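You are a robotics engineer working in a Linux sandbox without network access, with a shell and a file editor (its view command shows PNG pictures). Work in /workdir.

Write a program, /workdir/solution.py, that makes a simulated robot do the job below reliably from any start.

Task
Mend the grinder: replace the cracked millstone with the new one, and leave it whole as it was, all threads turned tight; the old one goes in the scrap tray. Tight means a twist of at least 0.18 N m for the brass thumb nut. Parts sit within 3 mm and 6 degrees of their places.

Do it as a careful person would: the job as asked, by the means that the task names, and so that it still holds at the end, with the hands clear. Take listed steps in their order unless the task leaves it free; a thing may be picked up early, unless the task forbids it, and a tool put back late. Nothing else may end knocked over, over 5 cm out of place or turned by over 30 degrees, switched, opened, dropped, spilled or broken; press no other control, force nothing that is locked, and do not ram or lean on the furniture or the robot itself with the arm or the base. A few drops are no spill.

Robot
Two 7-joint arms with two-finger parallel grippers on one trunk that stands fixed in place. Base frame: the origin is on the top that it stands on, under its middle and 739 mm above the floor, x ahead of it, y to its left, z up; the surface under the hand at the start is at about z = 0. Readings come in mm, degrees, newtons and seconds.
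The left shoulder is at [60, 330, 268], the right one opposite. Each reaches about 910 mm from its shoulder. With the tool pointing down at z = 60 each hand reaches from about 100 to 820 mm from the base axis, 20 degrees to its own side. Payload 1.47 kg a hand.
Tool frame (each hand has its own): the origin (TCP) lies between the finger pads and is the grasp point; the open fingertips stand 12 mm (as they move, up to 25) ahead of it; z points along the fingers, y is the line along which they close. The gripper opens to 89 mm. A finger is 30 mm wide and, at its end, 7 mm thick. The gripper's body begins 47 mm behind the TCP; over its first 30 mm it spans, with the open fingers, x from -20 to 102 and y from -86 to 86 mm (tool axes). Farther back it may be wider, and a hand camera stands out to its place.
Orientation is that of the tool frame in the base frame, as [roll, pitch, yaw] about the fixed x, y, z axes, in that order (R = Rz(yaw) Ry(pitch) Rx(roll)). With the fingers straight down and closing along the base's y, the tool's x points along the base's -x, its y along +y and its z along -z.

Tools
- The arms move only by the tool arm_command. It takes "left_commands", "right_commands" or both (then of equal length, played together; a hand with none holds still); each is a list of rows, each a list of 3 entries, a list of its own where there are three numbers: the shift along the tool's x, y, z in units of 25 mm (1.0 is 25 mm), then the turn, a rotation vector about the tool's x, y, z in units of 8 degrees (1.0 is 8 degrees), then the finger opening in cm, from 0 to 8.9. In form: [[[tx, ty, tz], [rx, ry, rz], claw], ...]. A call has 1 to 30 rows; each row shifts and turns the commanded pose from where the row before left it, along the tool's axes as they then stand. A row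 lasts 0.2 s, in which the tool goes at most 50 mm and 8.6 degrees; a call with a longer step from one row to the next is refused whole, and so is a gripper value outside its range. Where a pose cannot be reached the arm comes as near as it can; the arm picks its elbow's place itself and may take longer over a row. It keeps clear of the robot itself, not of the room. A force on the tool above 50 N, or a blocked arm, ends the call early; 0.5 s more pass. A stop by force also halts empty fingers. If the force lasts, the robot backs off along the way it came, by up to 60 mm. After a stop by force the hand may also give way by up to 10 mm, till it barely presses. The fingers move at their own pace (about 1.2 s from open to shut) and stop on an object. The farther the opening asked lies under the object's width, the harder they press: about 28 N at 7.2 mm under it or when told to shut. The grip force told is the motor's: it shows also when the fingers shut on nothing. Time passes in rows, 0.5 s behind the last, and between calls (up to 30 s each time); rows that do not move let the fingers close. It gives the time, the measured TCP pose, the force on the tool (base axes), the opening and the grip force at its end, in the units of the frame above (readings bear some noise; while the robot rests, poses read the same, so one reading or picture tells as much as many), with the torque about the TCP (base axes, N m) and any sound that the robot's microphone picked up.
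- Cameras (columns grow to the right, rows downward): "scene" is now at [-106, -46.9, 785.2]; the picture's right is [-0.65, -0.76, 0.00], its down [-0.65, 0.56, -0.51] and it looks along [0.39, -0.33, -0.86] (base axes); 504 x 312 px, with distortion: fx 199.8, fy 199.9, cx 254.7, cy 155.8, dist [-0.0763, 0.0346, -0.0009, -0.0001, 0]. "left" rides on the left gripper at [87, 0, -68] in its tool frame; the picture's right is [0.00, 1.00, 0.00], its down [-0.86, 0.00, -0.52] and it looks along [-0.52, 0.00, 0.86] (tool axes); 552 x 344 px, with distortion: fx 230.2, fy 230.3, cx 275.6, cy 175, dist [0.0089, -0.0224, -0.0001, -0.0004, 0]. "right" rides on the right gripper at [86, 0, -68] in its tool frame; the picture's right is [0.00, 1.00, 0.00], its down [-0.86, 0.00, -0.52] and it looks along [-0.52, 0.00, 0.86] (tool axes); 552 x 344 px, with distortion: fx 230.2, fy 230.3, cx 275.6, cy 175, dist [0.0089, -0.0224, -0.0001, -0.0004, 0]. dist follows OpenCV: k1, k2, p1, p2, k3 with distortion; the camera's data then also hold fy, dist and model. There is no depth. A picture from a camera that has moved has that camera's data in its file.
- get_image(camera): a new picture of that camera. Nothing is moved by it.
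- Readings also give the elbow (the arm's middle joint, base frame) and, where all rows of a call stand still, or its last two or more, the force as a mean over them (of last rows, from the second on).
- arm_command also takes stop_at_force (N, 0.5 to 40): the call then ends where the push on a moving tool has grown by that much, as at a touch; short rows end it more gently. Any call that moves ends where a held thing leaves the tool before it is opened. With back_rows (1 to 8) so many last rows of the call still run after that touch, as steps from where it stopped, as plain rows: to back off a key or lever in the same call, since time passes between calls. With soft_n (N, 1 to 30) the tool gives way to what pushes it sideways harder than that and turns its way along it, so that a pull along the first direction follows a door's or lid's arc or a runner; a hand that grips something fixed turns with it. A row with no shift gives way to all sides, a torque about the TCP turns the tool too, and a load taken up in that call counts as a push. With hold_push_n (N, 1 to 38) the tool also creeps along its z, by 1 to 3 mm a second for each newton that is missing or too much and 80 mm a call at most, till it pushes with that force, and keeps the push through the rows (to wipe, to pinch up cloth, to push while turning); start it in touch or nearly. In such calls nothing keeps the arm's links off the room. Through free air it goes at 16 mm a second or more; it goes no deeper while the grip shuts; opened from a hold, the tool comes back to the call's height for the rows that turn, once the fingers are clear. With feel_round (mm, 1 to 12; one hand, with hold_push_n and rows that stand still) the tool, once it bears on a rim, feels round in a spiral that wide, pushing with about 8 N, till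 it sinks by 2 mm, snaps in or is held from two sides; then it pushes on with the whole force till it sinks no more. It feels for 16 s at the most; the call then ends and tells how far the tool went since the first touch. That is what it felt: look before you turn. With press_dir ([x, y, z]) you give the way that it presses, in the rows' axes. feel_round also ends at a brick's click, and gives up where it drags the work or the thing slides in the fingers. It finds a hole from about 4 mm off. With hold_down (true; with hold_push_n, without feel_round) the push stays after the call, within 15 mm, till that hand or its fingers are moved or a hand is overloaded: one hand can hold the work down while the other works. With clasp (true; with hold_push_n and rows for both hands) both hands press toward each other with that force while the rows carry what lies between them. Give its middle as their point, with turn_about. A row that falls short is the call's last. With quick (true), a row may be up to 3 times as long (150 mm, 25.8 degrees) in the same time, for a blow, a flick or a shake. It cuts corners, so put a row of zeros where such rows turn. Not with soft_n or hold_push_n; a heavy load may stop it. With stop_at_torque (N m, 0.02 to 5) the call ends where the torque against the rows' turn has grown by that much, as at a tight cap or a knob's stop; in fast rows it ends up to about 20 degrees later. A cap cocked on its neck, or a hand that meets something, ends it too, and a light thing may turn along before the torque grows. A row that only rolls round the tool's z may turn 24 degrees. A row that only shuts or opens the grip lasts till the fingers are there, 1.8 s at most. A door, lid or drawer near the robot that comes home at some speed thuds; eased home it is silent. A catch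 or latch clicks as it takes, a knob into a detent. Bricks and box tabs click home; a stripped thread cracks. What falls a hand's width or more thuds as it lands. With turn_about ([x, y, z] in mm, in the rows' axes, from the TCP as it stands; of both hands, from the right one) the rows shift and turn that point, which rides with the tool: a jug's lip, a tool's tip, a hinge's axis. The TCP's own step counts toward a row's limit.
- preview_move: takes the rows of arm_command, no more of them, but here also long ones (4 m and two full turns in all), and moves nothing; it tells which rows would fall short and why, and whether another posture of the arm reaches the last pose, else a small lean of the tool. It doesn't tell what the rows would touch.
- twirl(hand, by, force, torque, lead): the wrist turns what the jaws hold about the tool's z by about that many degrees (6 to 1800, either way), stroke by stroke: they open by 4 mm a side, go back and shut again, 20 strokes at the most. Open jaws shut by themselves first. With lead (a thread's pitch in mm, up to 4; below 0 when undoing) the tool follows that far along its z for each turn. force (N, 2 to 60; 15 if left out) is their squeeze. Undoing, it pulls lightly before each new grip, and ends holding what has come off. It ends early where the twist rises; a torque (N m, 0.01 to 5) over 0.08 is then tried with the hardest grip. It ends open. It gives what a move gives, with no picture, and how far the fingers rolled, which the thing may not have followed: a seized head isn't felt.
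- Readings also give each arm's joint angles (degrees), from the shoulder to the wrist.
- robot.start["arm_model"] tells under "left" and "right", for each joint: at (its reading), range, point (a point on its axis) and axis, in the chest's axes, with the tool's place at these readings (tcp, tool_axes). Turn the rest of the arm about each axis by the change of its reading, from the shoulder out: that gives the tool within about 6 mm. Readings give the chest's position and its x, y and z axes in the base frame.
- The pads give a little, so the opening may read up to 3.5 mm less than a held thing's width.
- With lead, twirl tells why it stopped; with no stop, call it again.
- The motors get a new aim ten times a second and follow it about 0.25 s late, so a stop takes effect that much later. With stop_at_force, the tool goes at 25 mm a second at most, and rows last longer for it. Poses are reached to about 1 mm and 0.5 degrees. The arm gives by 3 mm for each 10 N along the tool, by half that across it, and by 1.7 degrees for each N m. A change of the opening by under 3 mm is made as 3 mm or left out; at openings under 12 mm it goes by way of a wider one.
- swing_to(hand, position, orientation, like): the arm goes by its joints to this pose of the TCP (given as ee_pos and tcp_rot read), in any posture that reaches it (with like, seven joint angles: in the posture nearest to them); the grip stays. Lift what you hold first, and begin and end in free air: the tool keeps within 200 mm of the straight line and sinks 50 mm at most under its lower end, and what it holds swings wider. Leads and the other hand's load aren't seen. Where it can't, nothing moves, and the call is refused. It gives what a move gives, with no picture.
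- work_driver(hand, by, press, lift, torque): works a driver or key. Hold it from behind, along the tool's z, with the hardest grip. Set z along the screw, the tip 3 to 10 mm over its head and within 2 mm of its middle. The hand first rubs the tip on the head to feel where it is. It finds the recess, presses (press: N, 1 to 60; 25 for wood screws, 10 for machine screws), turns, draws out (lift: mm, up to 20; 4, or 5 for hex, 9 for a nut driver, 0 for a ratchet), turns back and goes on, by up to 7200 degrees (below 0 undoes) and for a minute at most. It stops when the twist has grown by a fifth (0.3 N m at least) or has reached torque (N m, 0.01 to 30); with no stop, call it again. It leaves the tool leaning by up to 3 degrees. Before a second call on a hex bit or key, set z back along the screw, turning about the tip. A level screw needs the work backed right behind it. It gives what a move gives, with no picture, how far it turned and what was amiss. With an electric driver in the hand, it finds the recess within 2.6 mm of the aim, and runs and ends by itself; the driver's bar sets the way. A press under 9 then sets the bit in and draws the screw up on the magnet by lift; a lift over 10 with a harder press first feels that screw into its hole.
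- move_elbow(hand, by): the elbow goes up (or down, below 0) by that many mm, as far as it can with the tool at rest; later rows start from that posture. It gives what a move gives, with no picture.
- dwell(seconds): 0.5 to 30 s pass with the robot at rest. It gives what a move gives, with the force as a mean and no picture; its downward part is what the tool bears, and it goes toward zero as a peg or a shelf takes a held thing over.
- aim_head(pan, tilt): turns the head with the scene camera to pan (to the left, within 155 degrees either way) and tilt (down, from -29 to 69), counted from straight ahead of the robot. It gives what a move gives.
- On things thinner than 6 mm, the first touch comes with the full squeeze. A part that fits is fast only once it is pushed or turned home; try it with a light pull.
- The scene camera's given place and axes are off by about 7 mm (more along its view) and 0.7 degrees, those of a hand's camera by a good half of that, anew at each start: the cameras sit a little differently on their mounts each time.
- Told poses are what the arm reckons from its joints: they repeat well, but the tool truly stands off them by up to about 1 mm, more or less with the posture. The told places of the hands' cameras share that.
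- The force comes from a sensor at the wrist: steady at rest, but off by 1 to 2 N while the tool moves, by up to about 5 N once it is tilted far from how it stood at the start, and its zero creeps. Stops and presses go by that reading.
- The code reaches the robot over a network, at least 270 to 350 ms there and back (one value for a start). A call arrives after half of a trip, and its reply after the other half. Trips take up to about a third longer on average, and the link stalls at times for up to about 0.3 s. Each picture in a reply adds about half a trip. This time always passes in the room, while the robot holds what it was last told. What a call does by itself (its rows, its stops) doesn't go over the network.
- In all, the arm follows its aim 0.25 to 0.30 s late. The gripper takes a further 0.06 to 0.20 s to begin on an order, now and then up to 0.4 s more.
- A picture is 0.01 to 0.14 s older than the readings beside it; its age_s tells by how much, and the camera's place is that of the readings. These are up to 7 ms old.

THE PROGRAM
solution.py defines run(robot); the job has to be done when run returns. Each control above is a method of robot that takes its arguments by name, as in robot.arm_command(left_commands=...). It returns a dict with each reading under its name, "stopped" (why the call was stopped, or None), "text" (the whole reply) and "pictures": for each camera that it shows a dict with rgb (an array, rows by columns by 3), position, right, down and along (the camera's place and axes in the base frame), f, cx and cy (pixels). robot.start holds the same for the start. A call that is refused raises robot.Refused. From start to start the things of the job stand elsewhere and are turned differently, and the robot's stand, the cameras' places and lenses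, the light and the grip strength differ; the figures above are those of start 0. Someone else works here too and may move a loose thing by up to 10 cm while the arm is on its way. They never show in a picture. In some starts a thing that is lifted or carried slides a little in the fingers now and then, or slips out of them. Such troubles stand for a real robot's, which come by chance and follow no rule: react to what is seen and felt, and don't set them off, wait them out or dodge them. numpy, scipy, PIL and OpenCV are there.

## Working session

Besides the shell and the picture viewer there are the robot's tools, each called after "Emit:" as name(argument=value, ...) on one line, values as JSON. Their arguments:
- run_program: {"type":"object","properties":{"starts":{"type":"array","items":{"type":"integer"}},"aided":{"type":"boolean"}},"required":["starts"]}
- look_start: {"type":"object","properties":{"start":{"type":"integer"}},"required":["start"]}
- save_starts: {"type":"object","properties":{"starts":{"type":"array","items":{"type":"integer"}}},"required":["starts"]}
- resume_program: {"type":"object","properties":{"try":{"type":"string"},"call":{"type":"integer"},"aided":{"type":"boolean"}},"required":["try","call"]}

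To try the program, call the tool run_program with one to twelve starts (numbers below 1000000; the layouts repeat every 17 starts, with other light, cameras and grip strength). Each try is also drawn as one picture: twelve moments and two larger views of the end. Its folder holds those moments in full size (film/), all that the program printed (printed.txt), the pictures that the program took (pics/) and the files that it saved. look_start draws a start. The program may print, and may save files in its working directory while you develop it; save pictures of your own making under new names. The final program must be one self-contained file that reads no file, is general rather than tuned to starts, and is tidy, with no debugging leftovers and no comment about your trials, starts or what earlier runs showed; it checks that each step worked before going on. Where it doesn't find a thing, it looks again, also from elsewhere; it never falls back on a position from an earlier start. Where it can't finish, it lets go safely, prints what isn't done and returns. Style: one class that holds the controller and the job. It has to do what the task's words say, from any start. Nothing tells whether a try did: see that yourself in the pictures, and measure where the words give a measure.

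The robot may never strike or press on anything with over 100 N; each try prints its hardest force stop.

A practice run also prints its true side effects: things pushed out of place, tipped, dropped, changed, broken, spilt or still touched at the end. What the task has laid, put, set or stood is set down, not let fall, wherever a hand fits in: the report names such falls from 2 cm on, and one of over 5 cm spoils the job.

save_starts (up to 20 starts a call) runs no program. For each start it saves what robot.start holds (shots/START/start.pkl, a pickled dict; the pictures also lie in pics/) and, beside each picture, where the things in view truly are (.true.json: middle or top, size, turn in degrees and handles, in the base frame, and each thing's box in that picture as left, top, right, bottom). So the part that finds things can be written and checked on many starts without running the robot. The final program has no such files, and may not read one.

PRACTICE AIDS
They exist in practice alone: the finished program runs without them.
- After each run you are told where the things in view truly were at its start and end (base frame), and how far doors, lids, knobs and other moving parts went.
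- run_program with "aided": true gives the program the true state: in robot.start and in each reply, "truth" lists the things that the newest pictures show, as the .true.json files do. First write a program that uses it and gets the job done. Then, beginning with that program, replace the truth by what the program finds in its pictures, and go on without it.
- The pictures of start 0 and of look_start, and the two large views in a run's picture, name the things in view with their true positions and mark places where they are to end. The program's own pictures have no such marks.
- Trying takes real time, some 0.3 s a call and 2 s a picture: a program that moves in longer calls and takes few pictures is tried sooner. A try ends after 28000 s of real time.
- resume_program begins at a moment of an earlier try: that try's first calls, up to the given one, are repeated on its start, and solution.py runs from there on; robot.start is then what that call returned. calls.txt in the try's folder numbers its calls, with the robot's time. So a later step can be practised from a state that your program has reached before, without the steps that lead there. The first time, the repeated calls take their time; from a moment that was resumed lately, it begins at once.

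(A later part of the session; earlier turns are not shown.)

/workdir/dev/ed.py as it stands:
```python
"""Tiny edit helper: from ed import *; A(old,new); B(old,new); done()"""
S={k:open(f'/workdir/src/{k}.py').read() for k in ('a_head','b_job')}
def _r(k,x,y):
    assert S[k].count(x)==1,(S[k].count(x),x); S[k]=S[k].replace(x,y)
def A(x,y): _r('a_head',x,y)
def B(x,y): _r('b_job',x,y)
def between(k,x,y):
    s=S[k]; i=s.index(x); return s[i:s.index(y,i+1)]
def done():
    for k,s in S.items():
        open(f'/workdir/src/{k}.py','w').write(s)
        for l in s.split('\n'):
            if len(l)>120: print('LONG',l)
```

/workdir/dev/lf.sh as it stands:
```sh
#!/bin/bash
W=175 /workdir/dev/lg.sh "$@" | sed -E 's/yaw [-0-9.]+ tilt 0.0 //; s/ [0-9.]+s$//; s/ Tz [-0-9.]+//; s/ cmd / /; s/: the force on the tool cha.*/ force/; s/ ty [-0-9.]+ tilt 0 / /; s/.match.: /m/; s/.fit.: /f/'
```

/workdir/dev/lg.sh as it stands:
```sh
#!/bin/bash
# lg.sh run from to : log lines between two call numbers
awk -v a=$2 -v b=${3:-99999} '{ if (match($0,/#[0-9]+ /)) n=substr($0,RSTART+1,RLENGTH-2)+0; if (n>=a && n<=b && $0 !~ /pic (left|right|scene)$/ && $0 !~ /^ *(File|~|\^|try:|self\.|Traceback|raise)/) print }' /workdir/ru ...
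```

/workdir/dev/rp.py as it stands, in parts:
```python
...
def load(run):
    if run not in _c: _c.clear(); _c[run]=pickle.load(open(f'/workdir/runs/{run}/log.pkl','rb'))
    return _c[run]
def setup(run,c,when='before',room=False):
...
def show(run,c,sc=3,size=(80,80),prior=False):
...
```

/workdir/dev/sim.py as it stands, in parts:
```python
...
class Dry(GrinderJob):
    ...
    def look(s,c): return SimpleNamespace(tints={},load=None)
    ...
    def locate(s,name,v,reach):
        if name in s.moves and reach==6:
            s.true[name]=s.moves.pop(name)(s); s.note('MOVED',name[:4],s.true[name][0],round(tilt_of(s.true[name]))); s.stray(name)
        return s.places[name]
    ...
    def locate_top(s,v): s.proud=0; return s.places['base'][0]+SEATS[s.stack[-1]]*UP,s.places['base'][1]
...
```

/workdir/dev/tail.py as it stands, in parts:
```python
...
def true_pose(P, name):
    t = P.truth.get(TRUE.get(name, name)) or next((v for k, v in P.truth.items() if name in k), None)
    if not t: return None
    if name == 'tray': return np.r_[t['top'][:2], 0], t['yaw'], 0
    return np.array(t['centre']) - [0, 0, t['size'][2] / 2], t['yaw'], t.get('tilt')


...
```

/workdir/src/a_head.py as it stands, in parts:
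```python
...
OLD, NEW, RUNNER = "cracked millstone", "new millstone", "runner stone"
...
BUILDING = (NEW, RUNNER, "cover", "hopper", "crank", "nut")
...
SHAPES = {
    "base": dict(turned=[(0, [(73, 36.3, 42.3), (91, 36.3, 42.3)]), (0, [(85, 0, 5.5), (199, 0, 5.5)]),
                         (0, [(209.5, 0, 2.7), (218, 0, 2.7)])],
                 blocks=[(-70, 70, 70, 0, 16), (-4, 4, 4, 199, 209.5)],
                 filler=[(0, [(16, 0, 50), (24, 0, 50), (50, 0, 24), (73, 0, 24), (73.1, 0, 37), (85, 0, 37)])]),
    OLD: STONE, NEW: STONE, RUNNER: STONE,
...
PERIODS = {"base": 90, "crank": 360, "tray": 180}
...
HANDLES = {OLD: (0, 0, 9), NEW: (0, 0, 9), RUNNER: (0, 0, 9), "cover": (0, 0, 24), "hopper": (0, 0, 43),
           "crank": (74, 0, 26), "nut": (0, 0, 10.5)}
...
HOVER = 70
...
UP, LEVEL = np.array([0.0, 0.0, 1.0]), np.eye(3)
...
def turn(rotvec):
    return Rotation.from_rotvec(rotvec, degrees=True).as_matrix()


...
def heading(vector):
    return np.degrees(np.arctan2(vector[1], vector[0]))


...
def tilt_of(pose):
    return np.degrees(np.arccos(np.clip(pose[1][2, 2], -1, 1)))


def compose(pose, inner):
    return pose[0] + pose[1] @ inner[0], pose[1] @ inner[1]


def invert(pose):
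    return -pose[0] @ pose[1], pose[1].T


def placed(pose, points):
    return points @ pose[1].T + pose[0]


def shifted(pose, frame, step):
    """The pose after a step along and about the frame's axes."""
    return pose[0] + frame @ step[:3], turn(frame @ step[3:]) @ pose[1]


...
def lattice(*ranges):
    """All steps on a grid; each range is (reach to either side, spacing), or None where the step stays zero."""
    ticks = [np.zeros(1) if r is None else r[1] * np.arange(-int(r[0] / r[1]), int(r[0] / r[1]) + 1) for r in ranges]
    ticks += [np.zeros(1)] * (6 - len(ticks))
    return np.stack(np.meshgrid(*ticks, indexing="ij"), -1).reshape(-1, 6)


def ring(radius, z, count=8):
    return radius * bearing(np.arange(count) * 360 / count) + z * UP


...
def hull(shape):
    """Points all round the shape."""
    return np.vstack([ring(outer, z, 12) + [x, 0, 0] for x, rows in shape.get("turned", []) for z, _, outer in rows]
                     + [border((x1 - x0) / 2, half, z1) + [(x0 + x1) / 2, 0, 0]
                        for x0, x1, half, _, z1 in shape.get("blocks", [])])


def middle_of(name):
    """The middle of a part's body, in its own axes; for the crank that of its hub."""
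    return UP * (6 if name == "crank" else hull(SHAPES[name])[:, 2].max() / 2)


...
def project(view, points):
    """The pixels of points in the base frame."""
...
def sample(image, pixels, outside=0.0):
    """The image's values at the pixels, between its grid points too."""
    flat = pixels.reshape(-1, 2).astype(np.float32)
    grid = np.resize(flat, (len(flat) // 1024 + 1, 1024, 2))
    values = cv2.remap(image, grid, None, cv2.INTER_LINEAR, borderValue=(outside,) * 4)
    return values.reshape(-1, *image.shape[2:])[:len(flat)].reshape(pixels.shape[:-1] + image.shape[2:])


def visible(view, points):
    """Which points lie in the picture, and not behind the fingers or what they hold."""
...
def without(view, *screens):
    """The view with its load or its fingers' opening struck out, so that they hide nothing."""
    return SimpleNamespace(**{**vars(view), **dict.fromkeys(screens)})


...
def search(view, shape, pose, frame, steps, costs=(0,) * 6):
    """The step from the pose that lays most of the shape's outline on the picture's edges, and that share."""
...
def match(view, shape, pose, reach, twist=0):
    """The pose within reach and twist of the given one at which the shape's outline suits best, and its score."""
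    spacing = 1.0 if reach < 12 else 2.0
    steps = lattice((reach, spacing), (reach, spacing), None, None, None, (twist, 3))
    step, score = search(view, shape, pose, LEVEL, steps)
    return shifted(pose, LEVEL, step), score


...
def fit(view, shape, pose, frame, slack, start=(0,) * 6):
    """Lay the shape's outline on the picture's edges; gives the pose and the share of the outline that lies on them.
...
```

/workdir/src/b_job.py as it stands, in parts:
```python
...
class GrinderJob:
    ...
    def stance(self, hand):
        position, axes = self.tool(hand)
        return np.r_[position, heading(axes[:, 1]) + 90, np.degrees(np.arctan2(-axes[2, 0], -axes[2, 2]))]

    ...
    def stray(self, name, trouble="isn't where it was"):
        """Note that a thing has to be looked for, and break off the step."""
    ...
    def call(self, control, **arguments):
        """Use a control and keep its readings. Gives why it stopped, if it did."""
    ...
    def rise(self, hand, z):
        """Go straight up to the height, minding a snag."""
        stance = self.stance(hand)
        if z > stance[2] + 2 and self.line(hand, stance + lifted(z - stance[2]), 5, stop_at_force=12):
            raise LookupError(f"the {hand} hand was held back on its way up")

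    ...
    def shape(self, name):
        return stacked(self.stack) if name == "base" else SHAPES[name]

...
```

View /workdir/view/b.png

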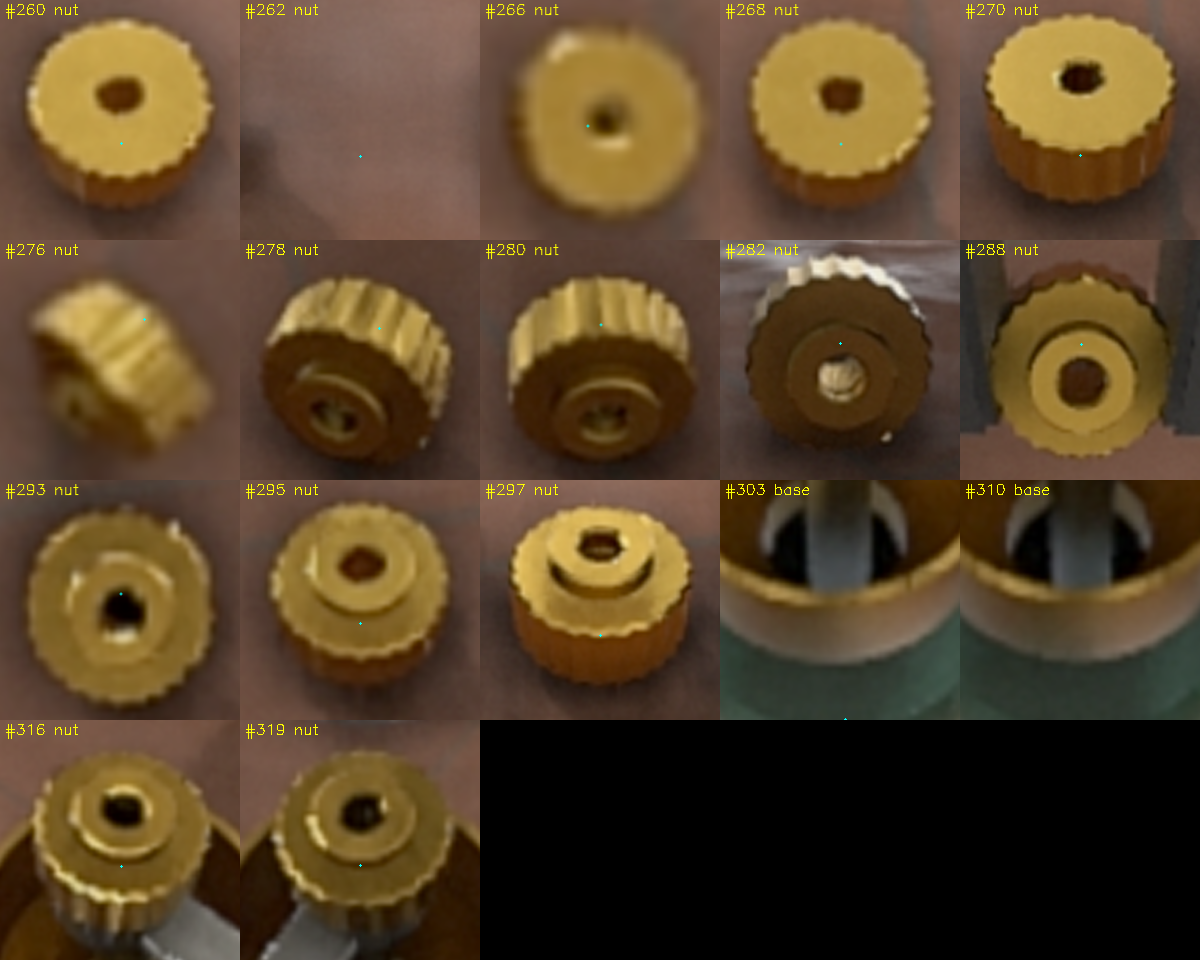

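```bash
cd /workdir && cat > dev/z2.py <<'EOF'
exec(open('/workdir/dev/rp.py').read().split("if __name__")[0])
import glob,os
RAD={NEW:(11,24),RUNNER:(11,16),'nut':(6.5,9.5)}
def feat(v,name,pose):
    top=hull(SHAPES[name])[:,2].max(); e=placed(invert(pose),v.eye[0]); up=e[2]>top/2
    z=top if up else (4 if name=='nut' else 0); cos=abs(e[2]-z)/np.linalg.norm(e-z*UP)
    P=placed(pose,np.stack([ring(r,z,64) for r in np.linspace(*RAD[name],7)]))
    s=np.sqrt(sample(v.edges,project(v,P))[...,::2].sum(-1)); ok=visible(without(v,'load'),P.reshape(-1,3))
    px=v.f/np.linalg.norm(e)
    return cos,px,ok.mean(),np.percentile(s,50),np.percentile(s,75),np.median(s.max(0)),v.rgb[tuple(np.clip(project(v,P[3,0])[::-1].astype(int),0,[343,551]))].mean()
rows=[]
for run in sorted(glob.glob('/workdir/runs/02[2-9]*')):
    run=os.path.basename(run)
    if not os.path.exists(f'/workdir/runs/{run}/log.pkl'): continue
    try: C=load(run)['ctx']
    except Exception: continue
    for c in C:
        if c['fn']=='locate' and c['what'] in RAD and 'result' in c and not (run.startswith('027') and c['call']<162):
            j,v,r=setup(run,c); t=true_pose(r,c['what'])
            rows.append((run,c['call'],c['what'],t[2],*feat(v,c['what'],c['result'])))
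pickle.dump(rows,open('/tmp/z2.pkl','wb'))
for name in RAD:
    R=np.array([r[3:] for r in rows if r[2]==name and r[3]<10 and r[4]>0.55],float)
    print(name,len(R)); 
    for q in (0,5,50,95,100): print('  ',q,np.round(np.percentile(R,q,axis=0),3).tolist())
    for r in rows:
        if r[2]==name and r[3]>=10: print('  ',r[0],r[1],np.round(r[3:],3).tolist())
EOF
python dev/z2.py
```

```text
new millstone 45
   0 [0.0, 0.603, 1.121, 1.0, 0.058, 0.083, 0.1, 74.667]
   5 [0.0, 0.61, 1.124, 1.0, 0.068, 0.093, 0.115, 83.467]
   50 [0.0, 0.65, 1.391, 1.0, 0.078, 0.109, 0.127, 106.333]
   95 [0.0, 0.998, 1.621, 1.0, 0.1, 0.139, 0.168, 135.2]
   100 [0.0, 0.998, 1.99, 1.0, 0.101, 0.14, 0.176, 152.667]
   027_start23 175 [90.0, 0.12, 1.241, 1.0, 0.138, 0.334, 0.278, 94.0]
   027_start23 178 [90.0, 0.721, 1.468, 1.0, 0.028, 0.036, 0.043, 20.333]
   027_start23 180 [90.0, 0.959, 1.819, 1.0, 0.033, 0.044, 0.056, 20.667]
   027_start23 189 [180.0, 0.995, 1.091, 1.0, 0.013, 0.017, 0.021, 85.333]
   027_start23 191 [180.0, 0.994, 0.621, 1.0, 0.016, 0.027, 0.055, 88.667]
   027_start23 193 [180.0, 0.994, 0.622, 1.0, 0.017, 0.025, 0.039, 85.333]
   027_start23 197 [180.0, 0.877, 1.219, 1.0, 0.008, 0.011, 0.014, 109.0]
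runner stone 43
   0 [0.0, 0.568, 0.62, 1.0, 0.049, 0.114, 0.149, 15.0]
   5 [0.0, 0.572, 1.116, 1.0, 0.052, 0.121, 0.152, 24.7]
   50 [0.0, 0.612, 1.521, 1.0, 0.081, 0.186, 0.228, 52.0]
   95 [0.0, 0.982, 1.672, 1.0, 0.124, 0.226, 0.27, 79.5]
   100 [0.0, 0.995, 1.679, 1.0, 0.217, 0.252, 0.273, 98.667]
   027_start23 211 [90.0, 0.091, 1.244, 1.0, 0.063, 0.114, 0.078, 46.0]
   027_start23 213 [90.0, 0.706, 1.589, 1.0, 0.015, 0.02, 0.023, 47.667]
   027_start23 216 [90.0, 0.715, 1.45, 1.0, 0.083, 0.184, 0.244, 18.333]
   027_start23 218 [90.0, 0.955, 1.845, 1.0, 0.024, 0.086, 0.214, 42.333]
nut 53
   0 [0.0, 0.656, 0.619, 1.0, 0.007, 0.009, 0.011, 66.0]
   5 [0.0, 0.669, 1.181, 1.0, 0.007, 0.01, 0.012, 76.0]
   50 [0.0, 0.867, 1.262, 1.0, 0.01, 0.013, 0.015, 92.333]
   95 [0.0, 0.883, 1.856, 1.0, 0.016, 0.022, 0.024, 127.667]
   100 [0.0, 0.995, 1.873, 1.0, 0.04, 0.058, 0.08, 145.667]
   024_start30 278 [90.0, 0.632, 1.465, 1.0, 0.066, 0.157, 0.175, 45.0]
   024_start30 280 [90.0, 0.68, 1.484, 1.0, 0.07, 0.159, 0.131, 61.0]
   024_start30 282 [90.0, 0.934, 1.979, 1.0, 0.05, 0.092, 0.115, 13.333]
   024_start30 293 [174.0, 0.992, 1.134, 1.0, 0.095, 0.144, 0.133, 74.333]
   024_start30 295 [174.0, 0.872, 1.279, 1.0, 0.083, 0.134, 0.216, 67.667]
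   024_start30 297 [174.0, 0.674, 1.881, 1.0, 0.112, 0.24, 0.338, 79.667]
```

```bash
cd /workdir && PYTHONPATH=dev python - <<'EOF'
from ed import *
A('''"nut": dict(turned=[(0, [(0, 0, 9.5), (5, 0, 9.5)]), (0, [(5, 3.1, 13.6), (16, 3.1, 13.6)])]),''',
  '''"nut": dict(turned=[(0, [(0, 3.1, 7.9), (4, 3.1, 7.9)]), (0, [(4, 3.1, 13.6), (16, 3.1, 13.6)])]),''')
A('''"nut": (0, 0, 10.5)}''','''"nut": (0, 0, 10)}''')
A('''
# ---------------------------------------------------------------------- how they are handled
''','''# Parts with one plain face: which way the other face looks, and between which radii its grooves, bush or neck show.
MARKS = {NEW: (1, 11, 24), RUNNER: (1, 11, 16), "nut": (-1, 6.5, 9.5)}

# ---------------------------------------------------------------------- how they are handled
''')
A('''# ---------------------------------------------------------------------- pictures: tints
''','''def wrong_way_round(view, name, pose, belief):
    """Whether the face that the part shows isn't the one that the pose has there. Edge-on, the believed pose tells."""
    side, inner, outer = MARKS[name]
    eye, middle = placed(invert(pose), view.eye[0]) - HANDLES[name], HANDLES[name][2]
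    facing = eye[2] / np.linalg.norm(eye)
    if abs(facing) < 0.5:
        return pose[1][:, 2] @ belief[1][:, 2] < 0
    z = middle + np.sign(facing) * (2 * middle_of(name)[2] - middle)
    face = placed(pose, np.array([ring(radius, z, 64) for radius in np.linspace(inner, outer, 7)]))
    contrast = np.sqrt(sample(view.edges, project(view, face))[..., ::2].sum(-1))
    return (np.median(contrast.max(0)) > 0.065) != (facing * side > 0)


# ---------------------------------------------------------------------- pictures: tints
''')
B('''        guesses, yaw = [pose], heading(pose[1][:, 0])
''','''        guesses, yaw = [pose], heading(pose[1][:, 0]) if name in PERIODS else heading(pose[1][:, 1]) - 90
''')
B('''        spin = 3 * (name in PERIODS or 1 < tilt_of(pose) < 179)
        (origin, axes), support = fit(view, SHAPES[name], pose, LEVEL, (3, 3, 1, 0, 0, spin))
        if support < 0.4 or score + support < 0.92:
            self.stray(name)
        self.places[name] = np.r_[origin[:2], pose[0][2]], axes
''','''        slack = (3, 3, 1, 0, 0, 3 * (name in PERIODS or 1 < tilt_of(pose) < 179))
        found, support = fit(view, SHAPES[name], pose, LEVEL, slack)
        if support < 0.4 or score + support < 0.92:
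            self.stray(name)
        if name in self.unsure and name in MARKS and wrong_way_round(view, name, found, self.places[name]):
            pose, _ = match(view, SHAPES[name], compose(pose, (2 * middle_of(name), turn([0, 180, 0]))), 6)
            found, _ = fit(view, SHAPES[name], pose, LEVEL, slack)
        self.places[name] = np.r_[found[0][:2], pose[0][2]], found[1]
''')
B('''        del self.places[name]
        self.rise(hand, stance[2] + HOVER)
''','''        del self.places[name]
        if tilt_of(pose) > 8:
            self.unsure.add(name)
        self.rise(hand, stance[2] + HOVER)
''')
B('''        if self.proud < 2:
            self.call("twirl"''','''        if self.proud < 5:
            self.call("twirl"''')
done()
EOF
for r in 024_start19 024_start23 024_start24 024_start27 024_start28 024_start32 024_start33 022_start0 022_start3 022_start4 022_start8 022_start12 022_start14; do echo -n "$r: "; awk '/> screw_down/{f=1} f&&/stop_at_torque/{n++} f&&/locate_top/{print}END{print n}' runs/$r/log.txt | sed -E 's/.*nut at \[ *[-0-9.]+ +[-0-9.]+ +([-0-9.]+) *\].*ERR (\[[^]]*\]).*(\{.*\}).*/\1 \2 \3/' | tr '\n' ' '; echo; done; dev/lf.sh 024_start19 214 245 | grep -v "n=1 " | cut -c1-170
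```

```text
024_start19: 215.3 [ 1.8  1.1 -1.7] {'s': 0.93, 'f': 0.93} 211.8 [2.5 1.6 0.8] {'s': 0.94, 'f': 0.88} 11 
024_start23: 217.2 [0.9 0.7 1.2] {'s': 0.94, 'f': 0.92} 211.7 [0.6 1.  0.7] {'s': 0.97, 'f': 0.95} 11 
024_start24: 213.6 [-1.4  0.5 -3.4] {'s': 0.89, 'f': 0.79} 211.5 [-1.2 -0.4  0.5] {'s': 0.92, 'f': 0.79} 12 
024_start27: 216.2 [ 0.6 -0.2 -0.8] {'s': 0.86, 'f': 0.93} 212.1 [ 1.6 -0.1  1.1] {'s': 0.93, 'f': 0.95} 12 
024_start28: 216. [ 1.9  0.2 -1. ] {'s': 0.83, 'f': 0.88} 212.3 [-1.8  1.3  1.3] {'s': 0.92, 'f': 0.95} 212. [3.  0.4 1. ] {'s': 0.9, 'f': 0.93} 213.3 [ 3.7 -0.4  2.3] {'s': 0.89, 'f': 0.9} 11 
024_start32: 214.3 [-0.4 -1.1 -2.7] {'s': 0.92, 'f': 0.89} 211.6 [-0.4 -0.1  0.6] {'s': 0.92, 'f': 0.95} 12 
024_start33: 215.3 [ 0.6 -0.8 -1.7] {'s': 0.91, 'f': 0.8} 211.6 [ 1.7 -0.7  0.6] {'s': 0.9, 'f': 0.94} 12 
022_start0: 214.4 [-0.5  0.7 -2.6] {'s': 0.88, 'f': 0.85} 211.2 [1.1 0.8 0.2] {'s': 0.91, 'f': 0.93} 12 
022_start3: 216.7 [ 0.9  0.5 -0.3] {'s': 0.84, 'f': 0.9} 212.4 [2.  0.1 1.4] {'s': 0.9, 'f': 0.79} 12 
022_start4: 216.9 [ 0.5 -0.  -0.1] {'s': 0.92, 'f': 0.74} 211.9 [0.2 0.1 0.9] {'s': 0.92, 'f': 0.8} 12 
022_start8: 214.6 [ 0.2 -1.  -1.4] {'s': 0.93, 'f': 0.94} 211.8 [ 1.3 -1.2  0.8] {'s': 0.97, 'f': 0.96} 11 
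022_start12: 216.2 [ 0.2 -1.6 -0.8] {'s': 0.95, 'f': 0.84} 211.7 [-1.2 -1.5  0.7] {'s': 0.91, 'f': 0.79} 12 
022_start14: 215.9 [ 0.8 -0.1 -0.1] {'s': 0.94, 'f': 0.9} 211.6 [ 1.7 -0.2  0.6] {'s': 0.96, 'f': 0.79} 11 
 #214 546s r n=21 saf=12 [168.7 -153. 268.1] [58.7 37.2 0.1] F [1.2 -0.2 0. ] op 77.7 
> pick runner stone 
 > choose_grip runner stone 
 = grip right [548.2 11. 29.9 110. 38. ] 35 20
 #215 551s r n=14 [548.1 9.9 101.4] [109.9 37.9 -0.1] F [0.4 -0.3 -0.9] op 77.7 
 = locate runner stone at [548.3 11.7 0. ] ERR [2.2 1. 0. ] {'s': 0.68, 'f': 0.7}
 #217 555s r n=15 saf=4.0 [547.1 11.6 32. ] [109.9 37.9 -0.2] F [0.3 -0.3 -1. ] op 77.7 
 = locate runner stone at [542.5 17.6 0. ] ERR [9.7 4.5 0. ] {'s': 0.6, 'f': 0.42}
 #221 564s r n=15 saf=12 [542.9 16.8 101.9] [109.9 37.8 0.1] F [0.5 -0.4 -2.3] op 58.1 
> put_on runner stone
 #222 569s r n=22 [166.2 -158.9 263.2] [58.6 38.1 0.2] F [1.3 -0.3 -1.1] op 58.1 
 = locate_load runner stone at [161.9 -165.8 229.5] yaw 58.4 tilt 1.0 ERR [0.9 0.7 -1.5] {'s': 0.7, 'f': 0.74} off [13. -0.2 30.3] lean 38.6
 !! put_on LookupError('the runner stone has shifted in the fingers') 
> back_off runner stone
> park runner stone
 > set_down 109.73987785251502 runner stone
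 #225 576s r n=22 [545.4 20.5 102.1] [110. 38.5 -0.4] F [0.5 -0.4 -2.3] op 58.1 
 = locate_load runner stone at [547.5 12.2 68.1] yaw 109.9 tilt 1.2 ERR [1.7 0.9 -1.9] ty 20.0 tilt 1 {'s': 0.78, 'f': 0.78} off [12.8 -0.2 30.4] lean 38.7
 #227 580s r n=2 saf=8 [547.5 18.3 63.6] [110. 38.8 0.2] F [0.5 0. -2.2] op 58.1 
 #228 584s r n=29 saf=2 [546.8 18.1 31.9] [109.4 38.7 0.2] F [0.9 -0.3 -0.9] op 58.1 STOP row 19  force
 #230 589s r n=15 saf=12 [546.7 18.2 103.9] [109.6 38.5 -0.1] F [0.5 -0.5 -0.8] op 72.4 
 = locate runner stone at [548.2 11.5 0. ] ERR [3. 0.9 0. ] {'s': 0.68, 'f': 0.6}
> pick runner stone 
 > choose_grip runner stone 
 = grip right [548.2 11.5 29.9 110. 38. ] 35 20
 #232 591s r n=3 [547.9 10.7 101.3] [110.1 38.1 -0.4] F [0.3 0. -0.7] op 78.3 
 = locate runner stone at [548.4 11. 0. ] ERR [2.5 0.8 0. ] {'s': 0.62, 'f': 0.5}
 #234 596s r n=15 saf=4.0 [548.7 11.1 32.9] [110.1 37.9 0.1] F [0.7 -0.2 -0.8] op 78.3 
 = locate runner stone at [542.6 19.2 0. ] ERR [12.1 3.5 0. ] {'s': 0.64, 'f': 0.43}
 #238 604s r n=14 saf=12 [542.7 19.4 101.5] [109.8 38. -0.2] F [0.1 0.3 -2.2] op 57.2 
> put_on runner stone
 #239 609s r n=22 [166.1 -157.5 265. ] [58.7 38.4 0.2] F [1.6 -0.3 -0.8] op 57.2 
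 = locate_load runner stone at [161.6 -165.5 230.2] yaw 58.5 tilt 1.4 ERR [3.7 0.4 -1.8] ty -33.0 tilt 1 {'s': 0.64, 'f': 0.63} off [13. 0.3 31.9] lean 39.7
 !! put_on LookupError('the runner stone has shifted in the fingers') 
> back_off runner stone
> park runner stone
 > set_down -45.82353680634576 runner stone
 #242 616s r n=18 [323.6 -372.3 264.1] [-8.6 39.3 0. ] F [1. 0.4 -0.2] op 57.2 
 #243 620s r n=17 [405.3 -687.2 104.3] [-46.2 39.9 -0.1] F [0.5 0.4 -1.2] op 57.2 
 #244 622s move_elbow r by=200 [405.3 -687.3 105.3] [-46.1 39.8 -0. ] F [0.2 0.6 -0.9] op 57.2 
 right hand out of reach, approached as far as the arm can: row 1
 = locate_load runner stone at [398.2 -680.2 70.1] yaw -46.2 tilt 1.1 ERR [3.9 0.7 -1.9] ty -138.0 tilt 2 {'s': 0.73, 'f': 0.52} off [12.9 0.3 31.9] lean 39.2
```

```bash
cd /workdir && python dev/rp.py 2.5 024_start19:216,218,231,233,235,223 && dev/lf.sh 024_start19 245 330 | grep -v "n=1 " | grep -E "=|!!|STOP" | cut -c1-150 | tail -48
```

```text
 #279 712s r n=27 saf=2 [168.6 -152.6 139.8] [58.9 37.3 -0.3] F [1.2 -0.3 -2.6] op 70.4 STOP row 19  force
 #280 714s r n=2 saf=12 [168.7 -152.3 146.2] [58.9 37.3 0.2] F [0.8 -0.1 -2.6] op 70.4 
 #281 717s r n=20 saf=2 [170. -152.5 140.6] [58.3 37.2 0.2] F [0.8 -0.2 -2.7] op 70.4 STOP row 11  force
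 #282 718s r n=2 saf=12 [170.6 -152.3 146. ] [58.4 37.1 -0.3] F [1.3 -0.4 -3. ] op 70.4 
 #283 722s r n=20 saf=2 [168.1 -153.9 137.1] [58.3 37.2 0.2] F [1.1 -0.3 -2.4] op 70.4 STOP row 15  force
 #285 726s r n=10 saf=12 [168.1 -153.4 181.4] [58.3 37.2 0.2] F [1.2 -0.1 0. ] op 88.9 
 = locate_base base at [165.9 -157.2 -0.5] ERR [1.5 1. -0.5] {'s': 0.68, 'f': 0.64}
 = locate_top cover at [165.3 -157.7 84.5] ERR [1.2 0.4 -0.5] {'s': 0.83, 'f': 0.78}
 #287 732s r n=21 saf=12 [167.9 -154.4 285.2] [58.4 37. -0.3] F [1.2 -0.1 0.3] op 88.9 
 = grip right [400.5 9.7 58.9 40. 38. ] 40 22
 #288 735s r n=11 [400.8 10.1 130.7] [40.1 38.2 0.2] F [1. 0.3 0.6] op 78.1 
 = locate hopper at [400.6 9.5 0. ] ERR [0.7 1.5 0. ] {'s': 0.82, 'f': 0.88}
 #290 740s r n=15 saf=4.0 [400. 9. 61.6] [40.1 37.7 0.2] F [1.2 -0.4 1.1] op 78.1 
 = locate hopper at [402.9 14. 0. ] ERR [5.3 3.4 0. ] {'s': 0.5, 'f': 0.51}
 #294 747s r n=15 saf=12 [402.7 13.9 131.8] [39.7 38.1 0.2] F [1.3 0.3 -0.2] op 56.8 
 #295 752s r n=17 [167.7 -158.3 292.8] [58.8 38.2 -0.2] F [1.2 -0.2 -0.5] op 56.8 
 = locate_load hopper at [166.1 -159.6 231.5] yaw 58.6 tilt 3.4 ERR [1.9 0.8 -0.6] {'s': 0.81, 'f': 0.42} off [34.7 -0. 47.8] lean 41.6
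 = locate_base base at [166.9 -155.4 0.2] ERR [3.6 1.2 0.2] {'s': 0.67, 'f': 0.65}
 = locate_top cover at [165.5 -155.8 85.2] ERR [3. 1.2 0.2] {'s': 0.81, 'f': 0.81}
 #297 756s r n=11 saf=4.0 [167.9 -150.9 246.5] [58.7 41.5 0.2] F [1.1 -0.4 -0.4] op 56.8 
 = locate_load hopper at [165.7 -154.9 185.7] ERR [3.6 0.4 -0.3] ty -42.0 tilt 3 {'s': 0.82, 'f': 0.39} off [35.7 -0.1 47. ] lean 41.7
 = locate_base base at [164.7 -157.8 -0.1] ERR [0.4 1.8 -0.1] {'s': 0.66, 'f': 0.6}
 = locate_top cover at [164.7 -157.9 84.9] ERR [0.7 0.9 -0.1] {'s': 0.74, 'f': 0.76}
 #299 761s r n=28 saf=2 [167. -153.8 207.4] [58.2 41.9 -0.4] F [1.6 -0.6 0.2] op 56.8 STOP row 18  force
 #301 765s r n=21 saf=2 [166.8 -155.1 207.2] [58.7 41.5 0.2] F [1. -0.6 0.8] op 56.8 STOP row 10  force
 #303 768s r n=21 saf=2 [168.4 -153.2 207.2] [58.6 41.4 -0.3] F [1.6 -0.4 0.9] op 56.8 STOP row 10  force
 #305 772s r n=21 saf=2 [166.3 -154.1 207.5] [58.1 41.9 -0.4] F [1.4 -0.2 1. ] op 56.8 STOP row 10  force
 #307 776s r n=21 saf=2 [166.4 -155.4 207.4] [58.6 41.5 0.1] F [1.2 0.1 0.8] op 56.8 STOP row 9 : force
 #309 780s r n=21 saf=2 [167.9 -154. 207.1] [58.7 41.8 -0.4] F [0.9 -0.4 0.8] op 56.8 STOP row 11  force
 #311 784s r n=21 saf=2 [166.1 -155.9 207.3] [58.2 42. 0.1] F [1.5 0.1 0.2] op 56.8 STOP row 10  force
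 #313 787s r n=21 saf=2 [167.2 -152.1 207.5] [58.6 41.9 -0.4] F [1.1 0. 0.7] op 56.8 STOP row 9 : force
 #315 791s r n=21 saf=2 [168.5 -155.1 207.4] [58.2 42. 0.1] F [1.2 0.1 0.8] op 56.8 STOP row 8 : force
 #317 795s r n=21 saf=2 [165.8 -154.5 207.5] [58.7 41.4 -0.3] F [1.1 -0.4 0.6] op 56.8 STOP row 10  force
 #319 798s r n=21 saf=2 [164.5 -155.5 207.8] [58.7 41.5 0.1] F [1.3 -0.2 0.6] op 56.8 STOP row 10  force
 #321 801s r n=21 saf=2 [165.9 -156.8 210.8] [58.6 41.8 -0.1] F [1.8 0.2 -0.8] op 56.8 STOP row 3 : force
 !! feel_in LookupError("the hopper doesn't go into its seat") 
 #323 806s r n=16 saf=12 [165.8 -157.6 293.4] [58.6 41.6 -0.1] F [1.3 -0.1 -0.4] op 56.8 
 #324 807s r n=3 [167.3 -154.1 294. ] [58.7 41.7 -0.1] F [1.3 -0.3 -0.4] op 56.8 
 = locate_load hopper at [163.3 -159.8 231.8] yaw 58.5 tilt 1.0 ERR [0.5 0.7 -2.2] ty -43.0 tilt 2 {'s': 0.79, 'f': 0.74} off [34.8 -0. 49.4] lean 40.
 = locate_base base at [166.9 -155.1 0.4] ERR [3.8 1.3 0.4] {'s': 0.66, 'f': 0.6}
 = locate_top cover at [165.9 -155. 85.4] ERR [3.9 1.3 0.4] {'s': 0.71, 'f': 0.45}
 #326 811s r n=11 saf=4.0 [167.9 -151. 248.2] [58.6 40.7 0.1] F [1.4 -0.3 -0.2] op 56.8 
 = locate_load hopper at [164.4 -156.2 185.9] ERR [0.6 1. -2.1] ty -43.0 tilt 1 {'s': 0.84, 'f': 0.78} off [34.2 -0.2 49.9] lean 40.4
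 = locate_base base at [164.8 -157.3 -0.1] ERR [0.8 1.9 -0.1] {'s': 0.64, 'f': 0.59}
 = locate_top cover at [164.9 -157.1 84.9] ERR [1.6 1.1 -0.1] {'s': 0.72, 'f': 0.77}
 #328 816s r n=28 saf=2 [168.4 -152.3 207.6] [58. 40.2 0.2] F [0.6 -0.3 1.2] op 56.8 STOP row 17  force
 #329 817s r n=2 saf=12 [168.2 -152.6 212.8] [58. 40.2 0.2] F [1.1 -0.3 -0.5] op 56.8 
 #330 822s r n=21 saf=2 [167.9 -153.4 195.9] [58.6 40.5 -0.4] F [1.2 -0.6 0.6] op 56.8 STOP row 21  force
```

View /workdir/view/b.png

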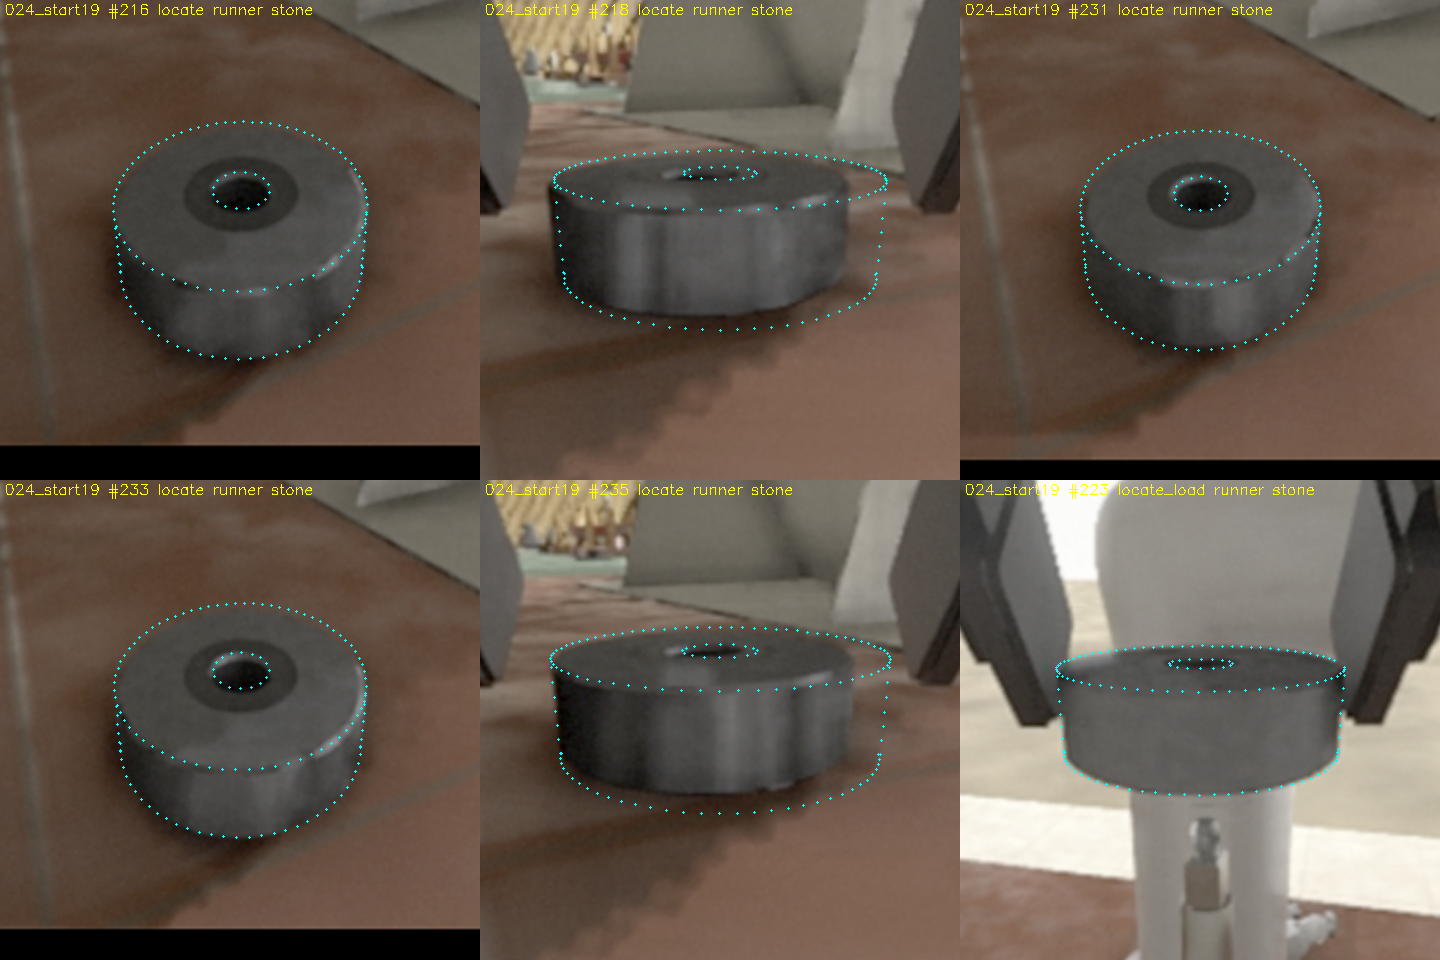

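```bash
cd /workdir && cat > dev/z3.py <<'EOF'
exec(open('/workdir/dev/rp.py').read().split("if __name__")[0])
import glob,os
rows=[]
for run in sorted(glob.glob('/workdir/runs/02[2-4]*')):
    run=os.path.basename(run)
    if not os.path.exists(f'/workdir/runs/{run}/log.pkl'): continue
    C=load(run)['ctx']
    for c in C:
        if c['fn']=='locate' and c['args'][1]==6 and c['call']<420:
            j,v,r=setup(run,c); name=c['what']; t=true_pose(r,name); p0=j.places[name]
            if tilt_of(p0)>1 or t[2]>3: continue
            ctr=lambda p: p[0]+(p[1]@[37.5,0,0] if name=='crank' else 0)
            F=turn(j.stance(j.busy)[3]*UP); res=[((ctr(p0)-t[0])@F)[:2].tolist()+[0,0]]
            for reach,cost,sl in ((6,0,3),(6,.015,3),(6,.03,1.5),(2,0,1.5),(0,0,1.5)):
                st,sc=search(v,SHAPES[name],p0,LEVEL,lattice((reach,1),(reach,1),None,None,None,(12*(name=='crank'),3)),(cost,cost,0,0,0,0))
                p,su=fit(v,SHAPES[name],shifted(p0,LEVEL,st),LEVEL,(sl,sl,1,0,0,3*(name=='crank')))
                res.append(((ctr(p)-t[0])@F)[:2].tolist()+[sc,su])
            rows.append((run,c['call'],name,np.array(res)))
pickle.dump(rows,open('/tmp/z3.pkl','wb'))
R=np.array([r[3] for r in rows]); moved=np.hypot(*R[:,0,:2].T)>8
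print(len(R),moved.sum())
for k in range(R.shape[1]):
    X=R[~moved,k]; print(k,'rms',np.sqrt((X[:,:2]**2).mean(0)).round(2).tolist(),'max',np.abs(X[:,:2]).max(0),'min su %.2f min sum %.2f'%(X[:,3].min(),X[:,2:].sum(1).min()),'rej',((X[:,3]<.4)|(X[:,2:].sum(1)<.92)).sum(),'| moved max su %.2f sum %.2f'%(R[moved,k,3].max(),R[moved,k,2:].sum(1).max()))
print('moves',np.sort(np.hypot(*R[moved,0,:2].T)))
for n in BUILDING: 
    X=np.array([r[3] for r,m in zip(rows,moved) if r[2]==n and not m]); print(n[:6],len(X),'mean',X[:,:,0].mean(0),'sd',X[:,:,0].std(0))
EOF
python dev/z3.py
```

```text
122 3
0 rms [1.39, 0.87] max [2.7 2.3] min su 0.00 min sum 0.00 rej 119 | moved max su 0.00 sum 0.00
1 rms [2.12, 1.03] max [12.1  4.5] min su 0.42 min sum 0.86 rej 1 | moved max su 0.32 sum 0.78
2 rms [1.29, 0.75] max [6.6 2. ] min su 0.35 min sum 0.84 rej 4 | moved max su 0.48 sum 0.88
3 rms [1.23, 0.74] max [4.7 2. ] min su 0.33 min sum 0.79 rej 5 | moved max su 0.41 sum 0.81
4 rms [1.31, 0.8] max [5.8 2. ] min su 0.33 min sum 0.85 rej 3 | moved max su 0.46 sum 0.89
5 rms [1.25, 0.75] max [3.5 2. ] min su 0.40 min sum 0.80 rej 7 | moved max su 0.41 sum 0.81
moves [66.2 86.6 89.4]
new mi 18 mean [ 0.9 -0.1 -0.4 -0.1 -0.4  0.3] sd [1.2 2.1 1.1 1.1 1.3 1.3]
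runner 19 mean [1.4 1.4 0.8 0.9 0.8 1.2] sd [1.  3.5 1.8 1.4 1.5 1.1]
cover 27 mean [1.2 0.2 0.4 0.6 0.2 0.7] sd [1.  1.6 1.  1.  1.4 1. ]
hopper 26 mean [ 0.3  0.3 -0.  -0.  -0.  -0. ] sd [0.9 1.5 0.9 0.8 0.8 0.9]
crank 15 mean [0.4 0.8 0.8 0.7 0.7 0.8] sd [1.1 1.  1.  1.1 1.1 1.1]
nut 14 mean [0.7 0.4 0.5 0.5 0.5 0.6] sd [1.  1.2 1.2 1.2 1.1 1.1]
```

```bash
cd /workdir && sed -i 's/((6,0,3),(6,.015,3),(6,.03,1.5),(2,0,1.5),(0,0,1.5))/((2,0,1),(1,0,1),(1,0,.5),(2,0,.5),(0,0,1))/' dev/z3.py && python dev/z3.py && python - <<'EOF'
import pickle,numpy as np
np.set_printoptions(precision=2,suppress=True)
for r in pickle.load(open('/tmp/z3.pkl','rb')):
    x=r[3][2]
    if x[3]<0.48 or x[2]+x[3]<1: print(r[0],r[1],r[2],x)
EOF
```

```text
122 3
0 rms [1.39, 0.87] max [2.7 2.3] min su 0.00 min sum 0.00 rej 119 | moved max su 0.00 sum 0.00
1 rms [1.34, 0.81] max [5.8 2. ] min su 0.33 min sum 0.85 rej 3 | moved max su 0.46 sum 0.89
2 rms [1.24, 0.76] max [3.8 1.9] min su 0.39 min sum 0.86 rej 2 | moved max su 0.38 sum 0.80
3 rms [1.23, 0.76] max [3.9 1.9] min su 0.38 min sum 0.86 rej 2 | moved max su 0.39 sum 0.81
4 rms [1.35, 0.81] max [5.5 2.1] min su 0.34 min sum 0.85 rej 7 | moved max su 0.46 sum 0.89
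5 rms [1.25, 0.75] max [3.1 2. ] min su 0.38 min sum 0.78 rej 7 | moved max su 0.36 sum 0.76
moves [66.2 86.6 89.4]
new mi 18 mean [ 0.9 -0.2  0.1  0.4  0.2  0.5] sd [1.2 1.5 1.3 1.2 1.3 1.3]
runner 19 mean [1.4 1.  1.2 1.2 1.1 1.2] sd [1.  1.5 1.3 1.3 1.4 1. ]
cover 27 mean [1.2 0.2 0.4 0.6 0.1 0.7] sd [1.  1.4 0.9 0.9 1.3 1. ]
hopper 26 mean [ 0.3 -0.1 -0.1 -0.1 -0.4  0. ] sd [0.9 0.8 0.8 0.9 1.  0.8]
crank 15 mean [0.4 0.6 0.6 0.4 0.4 0.7] sd [1.1 1.2 1.2 1.2 1.2 1.1]
nut 14 mean [0.7 0.5 0.5 0.5 0.5 0.6] sd [1.  1.  1.  1.  1.  1.1]
022_start3 166 new millstone [-65.98  -9.48   0.42   0.38]
022_start8 168 new millstone [21.46 83.77  0.23  0.2 ]
022_start9 284 cover [1.05 0.34 0.34 0.6 ]
022_start9 301 cover [0.33 0.41 0.39 0.61]
022_start9 318 cover [0.95 0.2  0.37 0.62]
022_start9 343 cover [-0.48 -0.17  0.33  0.66]
023_start9 257 hopper [-0.1  -0.08  0.37  0.49]
023_start9 281 hopper [-0.   -0.13  0.42  0.53]
023_start9 297 hopper [0.33 0.4  0.41 0.57]
023_start9 305 hopper [0.49 0.34 0.4  0.58]
023_start9 313 hopper [0.43 0.19 0.38 0.57]
023_start9 321 hopper [0.39 0.15 0.39 0.58]
024_start19 185 new millstone [3.31 0.3  0.51 0.48]
024_start19 218 runner stone [3.26 1.08 0.57 0.42]
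024_start19 235 runner stone [3.4  0.91 0.48 0.39]
024_start19 254 runner stone [ 3.81 -0.31  0.54  0.41]
024_start30 262 nut [ 30.14 -85.18   0.11   0.05]
024_start32 181 runner stone [2.24 1.36 0.63 0.46]
```

```bash
cd /workdir && PYTHONPATH=dev python - <<'EOF'
from ed import *
B('''slack = (3, 3, 1, 0, 0, 3 * (name in PERIODS or 1 < tilt_of(pose) < 179))''','''slack = (min(reach, 3), min(reach, 3), 1, 0, 0, 3 * (name in PERIODS or 1 < tilt_of(pose) < 179))''')
B('''pose = self.locate(name, self.look(hand), 6)''','''pose = self.locate(name, self.look(hand), 1)''')
done()
EOF
sed -i 's/reach==6/reach==1/' dev/sim.py
awk '/> screw_down/{f=1} f' runs/024_start28/log.txt | grep -v "n=1 " | tail -28 | cut -c1-260 | sed -E 's/F \[[^]]*\]//'
cat > dev/z4.py <<'EOF'
exec(open('/workdir/dev/rp.py').read().split("if __name__")[0])
import glob,os
OLDN=dict(turned=[(0, [(0, 0, 9.5), (5, 0, 9.5)]), (0, [(5, 3.1, 13.6), (16, 3.1, 13.6)])]); NEWN=SHAPES['nut']
for run in sorted(glob.glob('/workdir/runs/02[2-4]*')):
    run=os.path.basename(run)
    if not os.path.exists(f'/workdir/runs/{run}/log.pkl'): continue
    out=[]
    for c in load(run)['ctx']:
        if c['fn']=='locate_top' and c['what']=='nut' and not(run=='024_start30' and c['call']>300):
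            e=[]
            for sh in (OLDN,NEWN):
                SHAPES['nut']=sh; j,v,r=setup(run,c); t=true_pose(r,'nut'); p=j.locate_top(v); e.append(p[0][2]-j.places['base'][0][2]-t[0][2])
            out.append(f'{t[0][2]:.0f}:{e[0]:.1f}/{e[1]:.1f}')
    print(run,*out)
EOF
python dev/z4.py
```

```text
  #328 829s cmd l n=9 [205.2 119.1 238.7] [29.6  0.1 -0. ]  Tz 0.01 op 37.9 
  #331 833s cmd l n=10 stop_at_torque=0.08 [205.6 119.6 237.4] [ 3.7 -0.   0.1]  Tz -0.02 op 25.6 STOP stopped in row 3 (left hand): the torque grew by the amount 
  #333 836s cmd l n=2 [205.4 119.5 237.3] [-20.5   0.1  -0. ]  Tz 0.0 op 40.7 
  #335 846s twirl l by=180 force=40 torque=0.26 lead=1.0 [205.4 120.  237.7] [154.8   0.1   0.1]  Tz 0.0 op 41.6 
       fingers rolled: 180.0 | strokes: 2
  #337 851s cmd l n=11 stop_at_force=12 [205.1 120.1 287.8] [154.8   0.2   0.1]  Tz 0.01 op 46.8 
  #338 pic left
  = locate_base base at [205.5 117.5   1.3] yaw -90.3 tilt 0.0 ERR [-1.5  2.   1.3] true yaw -90.0 tilt 0 {'s': 0.82, 'f': 0.8}  0.3s
  = locate_top nut at [206.1 118.1 212.3] yaw -90.3 tilt 0.0 ERR [-1.8  1.3  1.3] true yaw 162.0 tilt 0 {'s': 0.92, 'f': 0.95}  0.0s
> screw_down 
  > approach 
    #339 858s cmd l n=26 [205.4 119.  289. ] [-55.6   0.1   0.2]  Tz 0.0 op 46.8 
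    #340 pic left
    = locate_base base at [206.6 118.    1. ] yaw -90.2 tilt 0.0 ERR [2.6 0.2 1. ] true yaw -90.0 tilt 0 {'s': 0.77, 'f': 0.84}  0.3s
    = locate_top nut at [207.  117.7 212. ] yaw -90.2 tilt 0.0 ERR [3.  0.4 1. ] true yaw 162.0 tilt 0 {'s': 0.9, 'f': 0.93}  0.0s
  #341 862s cmd l n=12 stop_at_force=4.0 [206.1 118.5 238.4] [-55.2   0.2   0.2]  Tz 0.01 op 46.8 
  #342 864s cmd l n=5 [206.  118.9 238.3] [29.6  0.   0.2]  Tz 0.01 op 38.8 
  #345 871s cmd l n=10 stop_at_torque=0.08 [205.9 120.  238.3] [-118.7    0.3    0.1]  Tz -0.07 op 27.2 STOP stopped in row 10 (left hand): the torque grew by the amount
  #347 874s cmd l n=5 [206.  119.9 238. ] [-30.2   0.2  -0.2]  Tz 0.0 op 41.2 
  #349 888s twirl l by=180 force=40 torque=0.26 lead=1.0 [206.  119.4 238.7] [-28.1  -0.   -0.1]  Tz 0.01 op 40.5 STOP the twist at the wrist rose to the torque asked for
       fingers rolled: 1.0 | strokes: 2
  #351 893s cmd l n=10 stop_at_force=12 [205.7 119.5 288.6] [-28.1  -0.1  -0.1]  Tz 0.01 op 47.2 
  #352 pic left
  = locate_base base at [206.8 118.1   1. ] yaw -90.2 tilt 0.0 ERR [ 2.5 -0.9  1. ] true yaw -90.0 tilt 0 {'s': 0.77, 'f': 0.87}  0.3s
  = locate_top nut at [208.  117.9 213.3] yaw -90.2 tilt 0.0 ERR [ 3.7 -0.4  2.3] true yaw -6.0 tilt 0 {'s': 0.89, 'f': 0.9}  0.0s
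> leave 
  > back_off 
  #354 898s cmd l n=10 [328.  196.2 600.3] [-27.  -30.9   0.3]  Tz 0.07 op 47.2 
022_start0 211:0.0/0.0 217:-3.6/-3.7 217:-3.1/-3.2 211:0.0/0.0
022_start12 211:0.0/0.0 217:-1.9/-1.9 217:-1.1/-1.1 211:0.0/0.0
022_start14 211:0.0/0.7 216:-0.2/-0.2 216:-0.3/-1.0 211:0.0/0.7
022_start3 211:0.0/0.0 217:-1.1/-1.1 217:-0.9/-1.0 211:0.0/0.8
022_start4 211:0.0/0.0 217:-1.6/-0.1 217:-0.7/-0.8 211:0.0/0.0
022_start5 211:0.0/0.0
022_start8 211:0.0/0.0 216:-1.7/-1.7 216:-2.1/-0.7 211:0.0/0.0
022_start9 211:0.0/0.0
023_start9 211:0.0/0.0
024_start19 211:0.0/0.0 217:-3.8/-3.8 217:-2.0/-1.9 211:0.0/0.0
024_start23 211:0.0/0.0 216:2.4/2.5 216:0.2/0.2 211:0.0/0.7
024_start24 211:0.0/0.0 217:-1.3/-1.3 217:-4.1/-1.4 211:0.0/0.0
024_start26
024_start27 211:0.0/0.0 217:-1.0/-1.0 217:-1.6/-4.1 211:0.7/1.4
024_start28 211:0.0/0.0 217:-1.0/-1.0 217:-1.6/-3.2 211:0.0/0.0 211:0.0/0.0 211:1.4/0.0
024_start30 211:0.0/0.0
024_start32 211:0.0/0.0 217:-1.0/-0.9 217:-2.6/0.3 211:0.0/0.0
024_start33 211:0.0/0.0 217:-2.7/-2.8 217:-1.6/-1.7 211:0.0/0.0
024_start5 211:0.0/0.0
```

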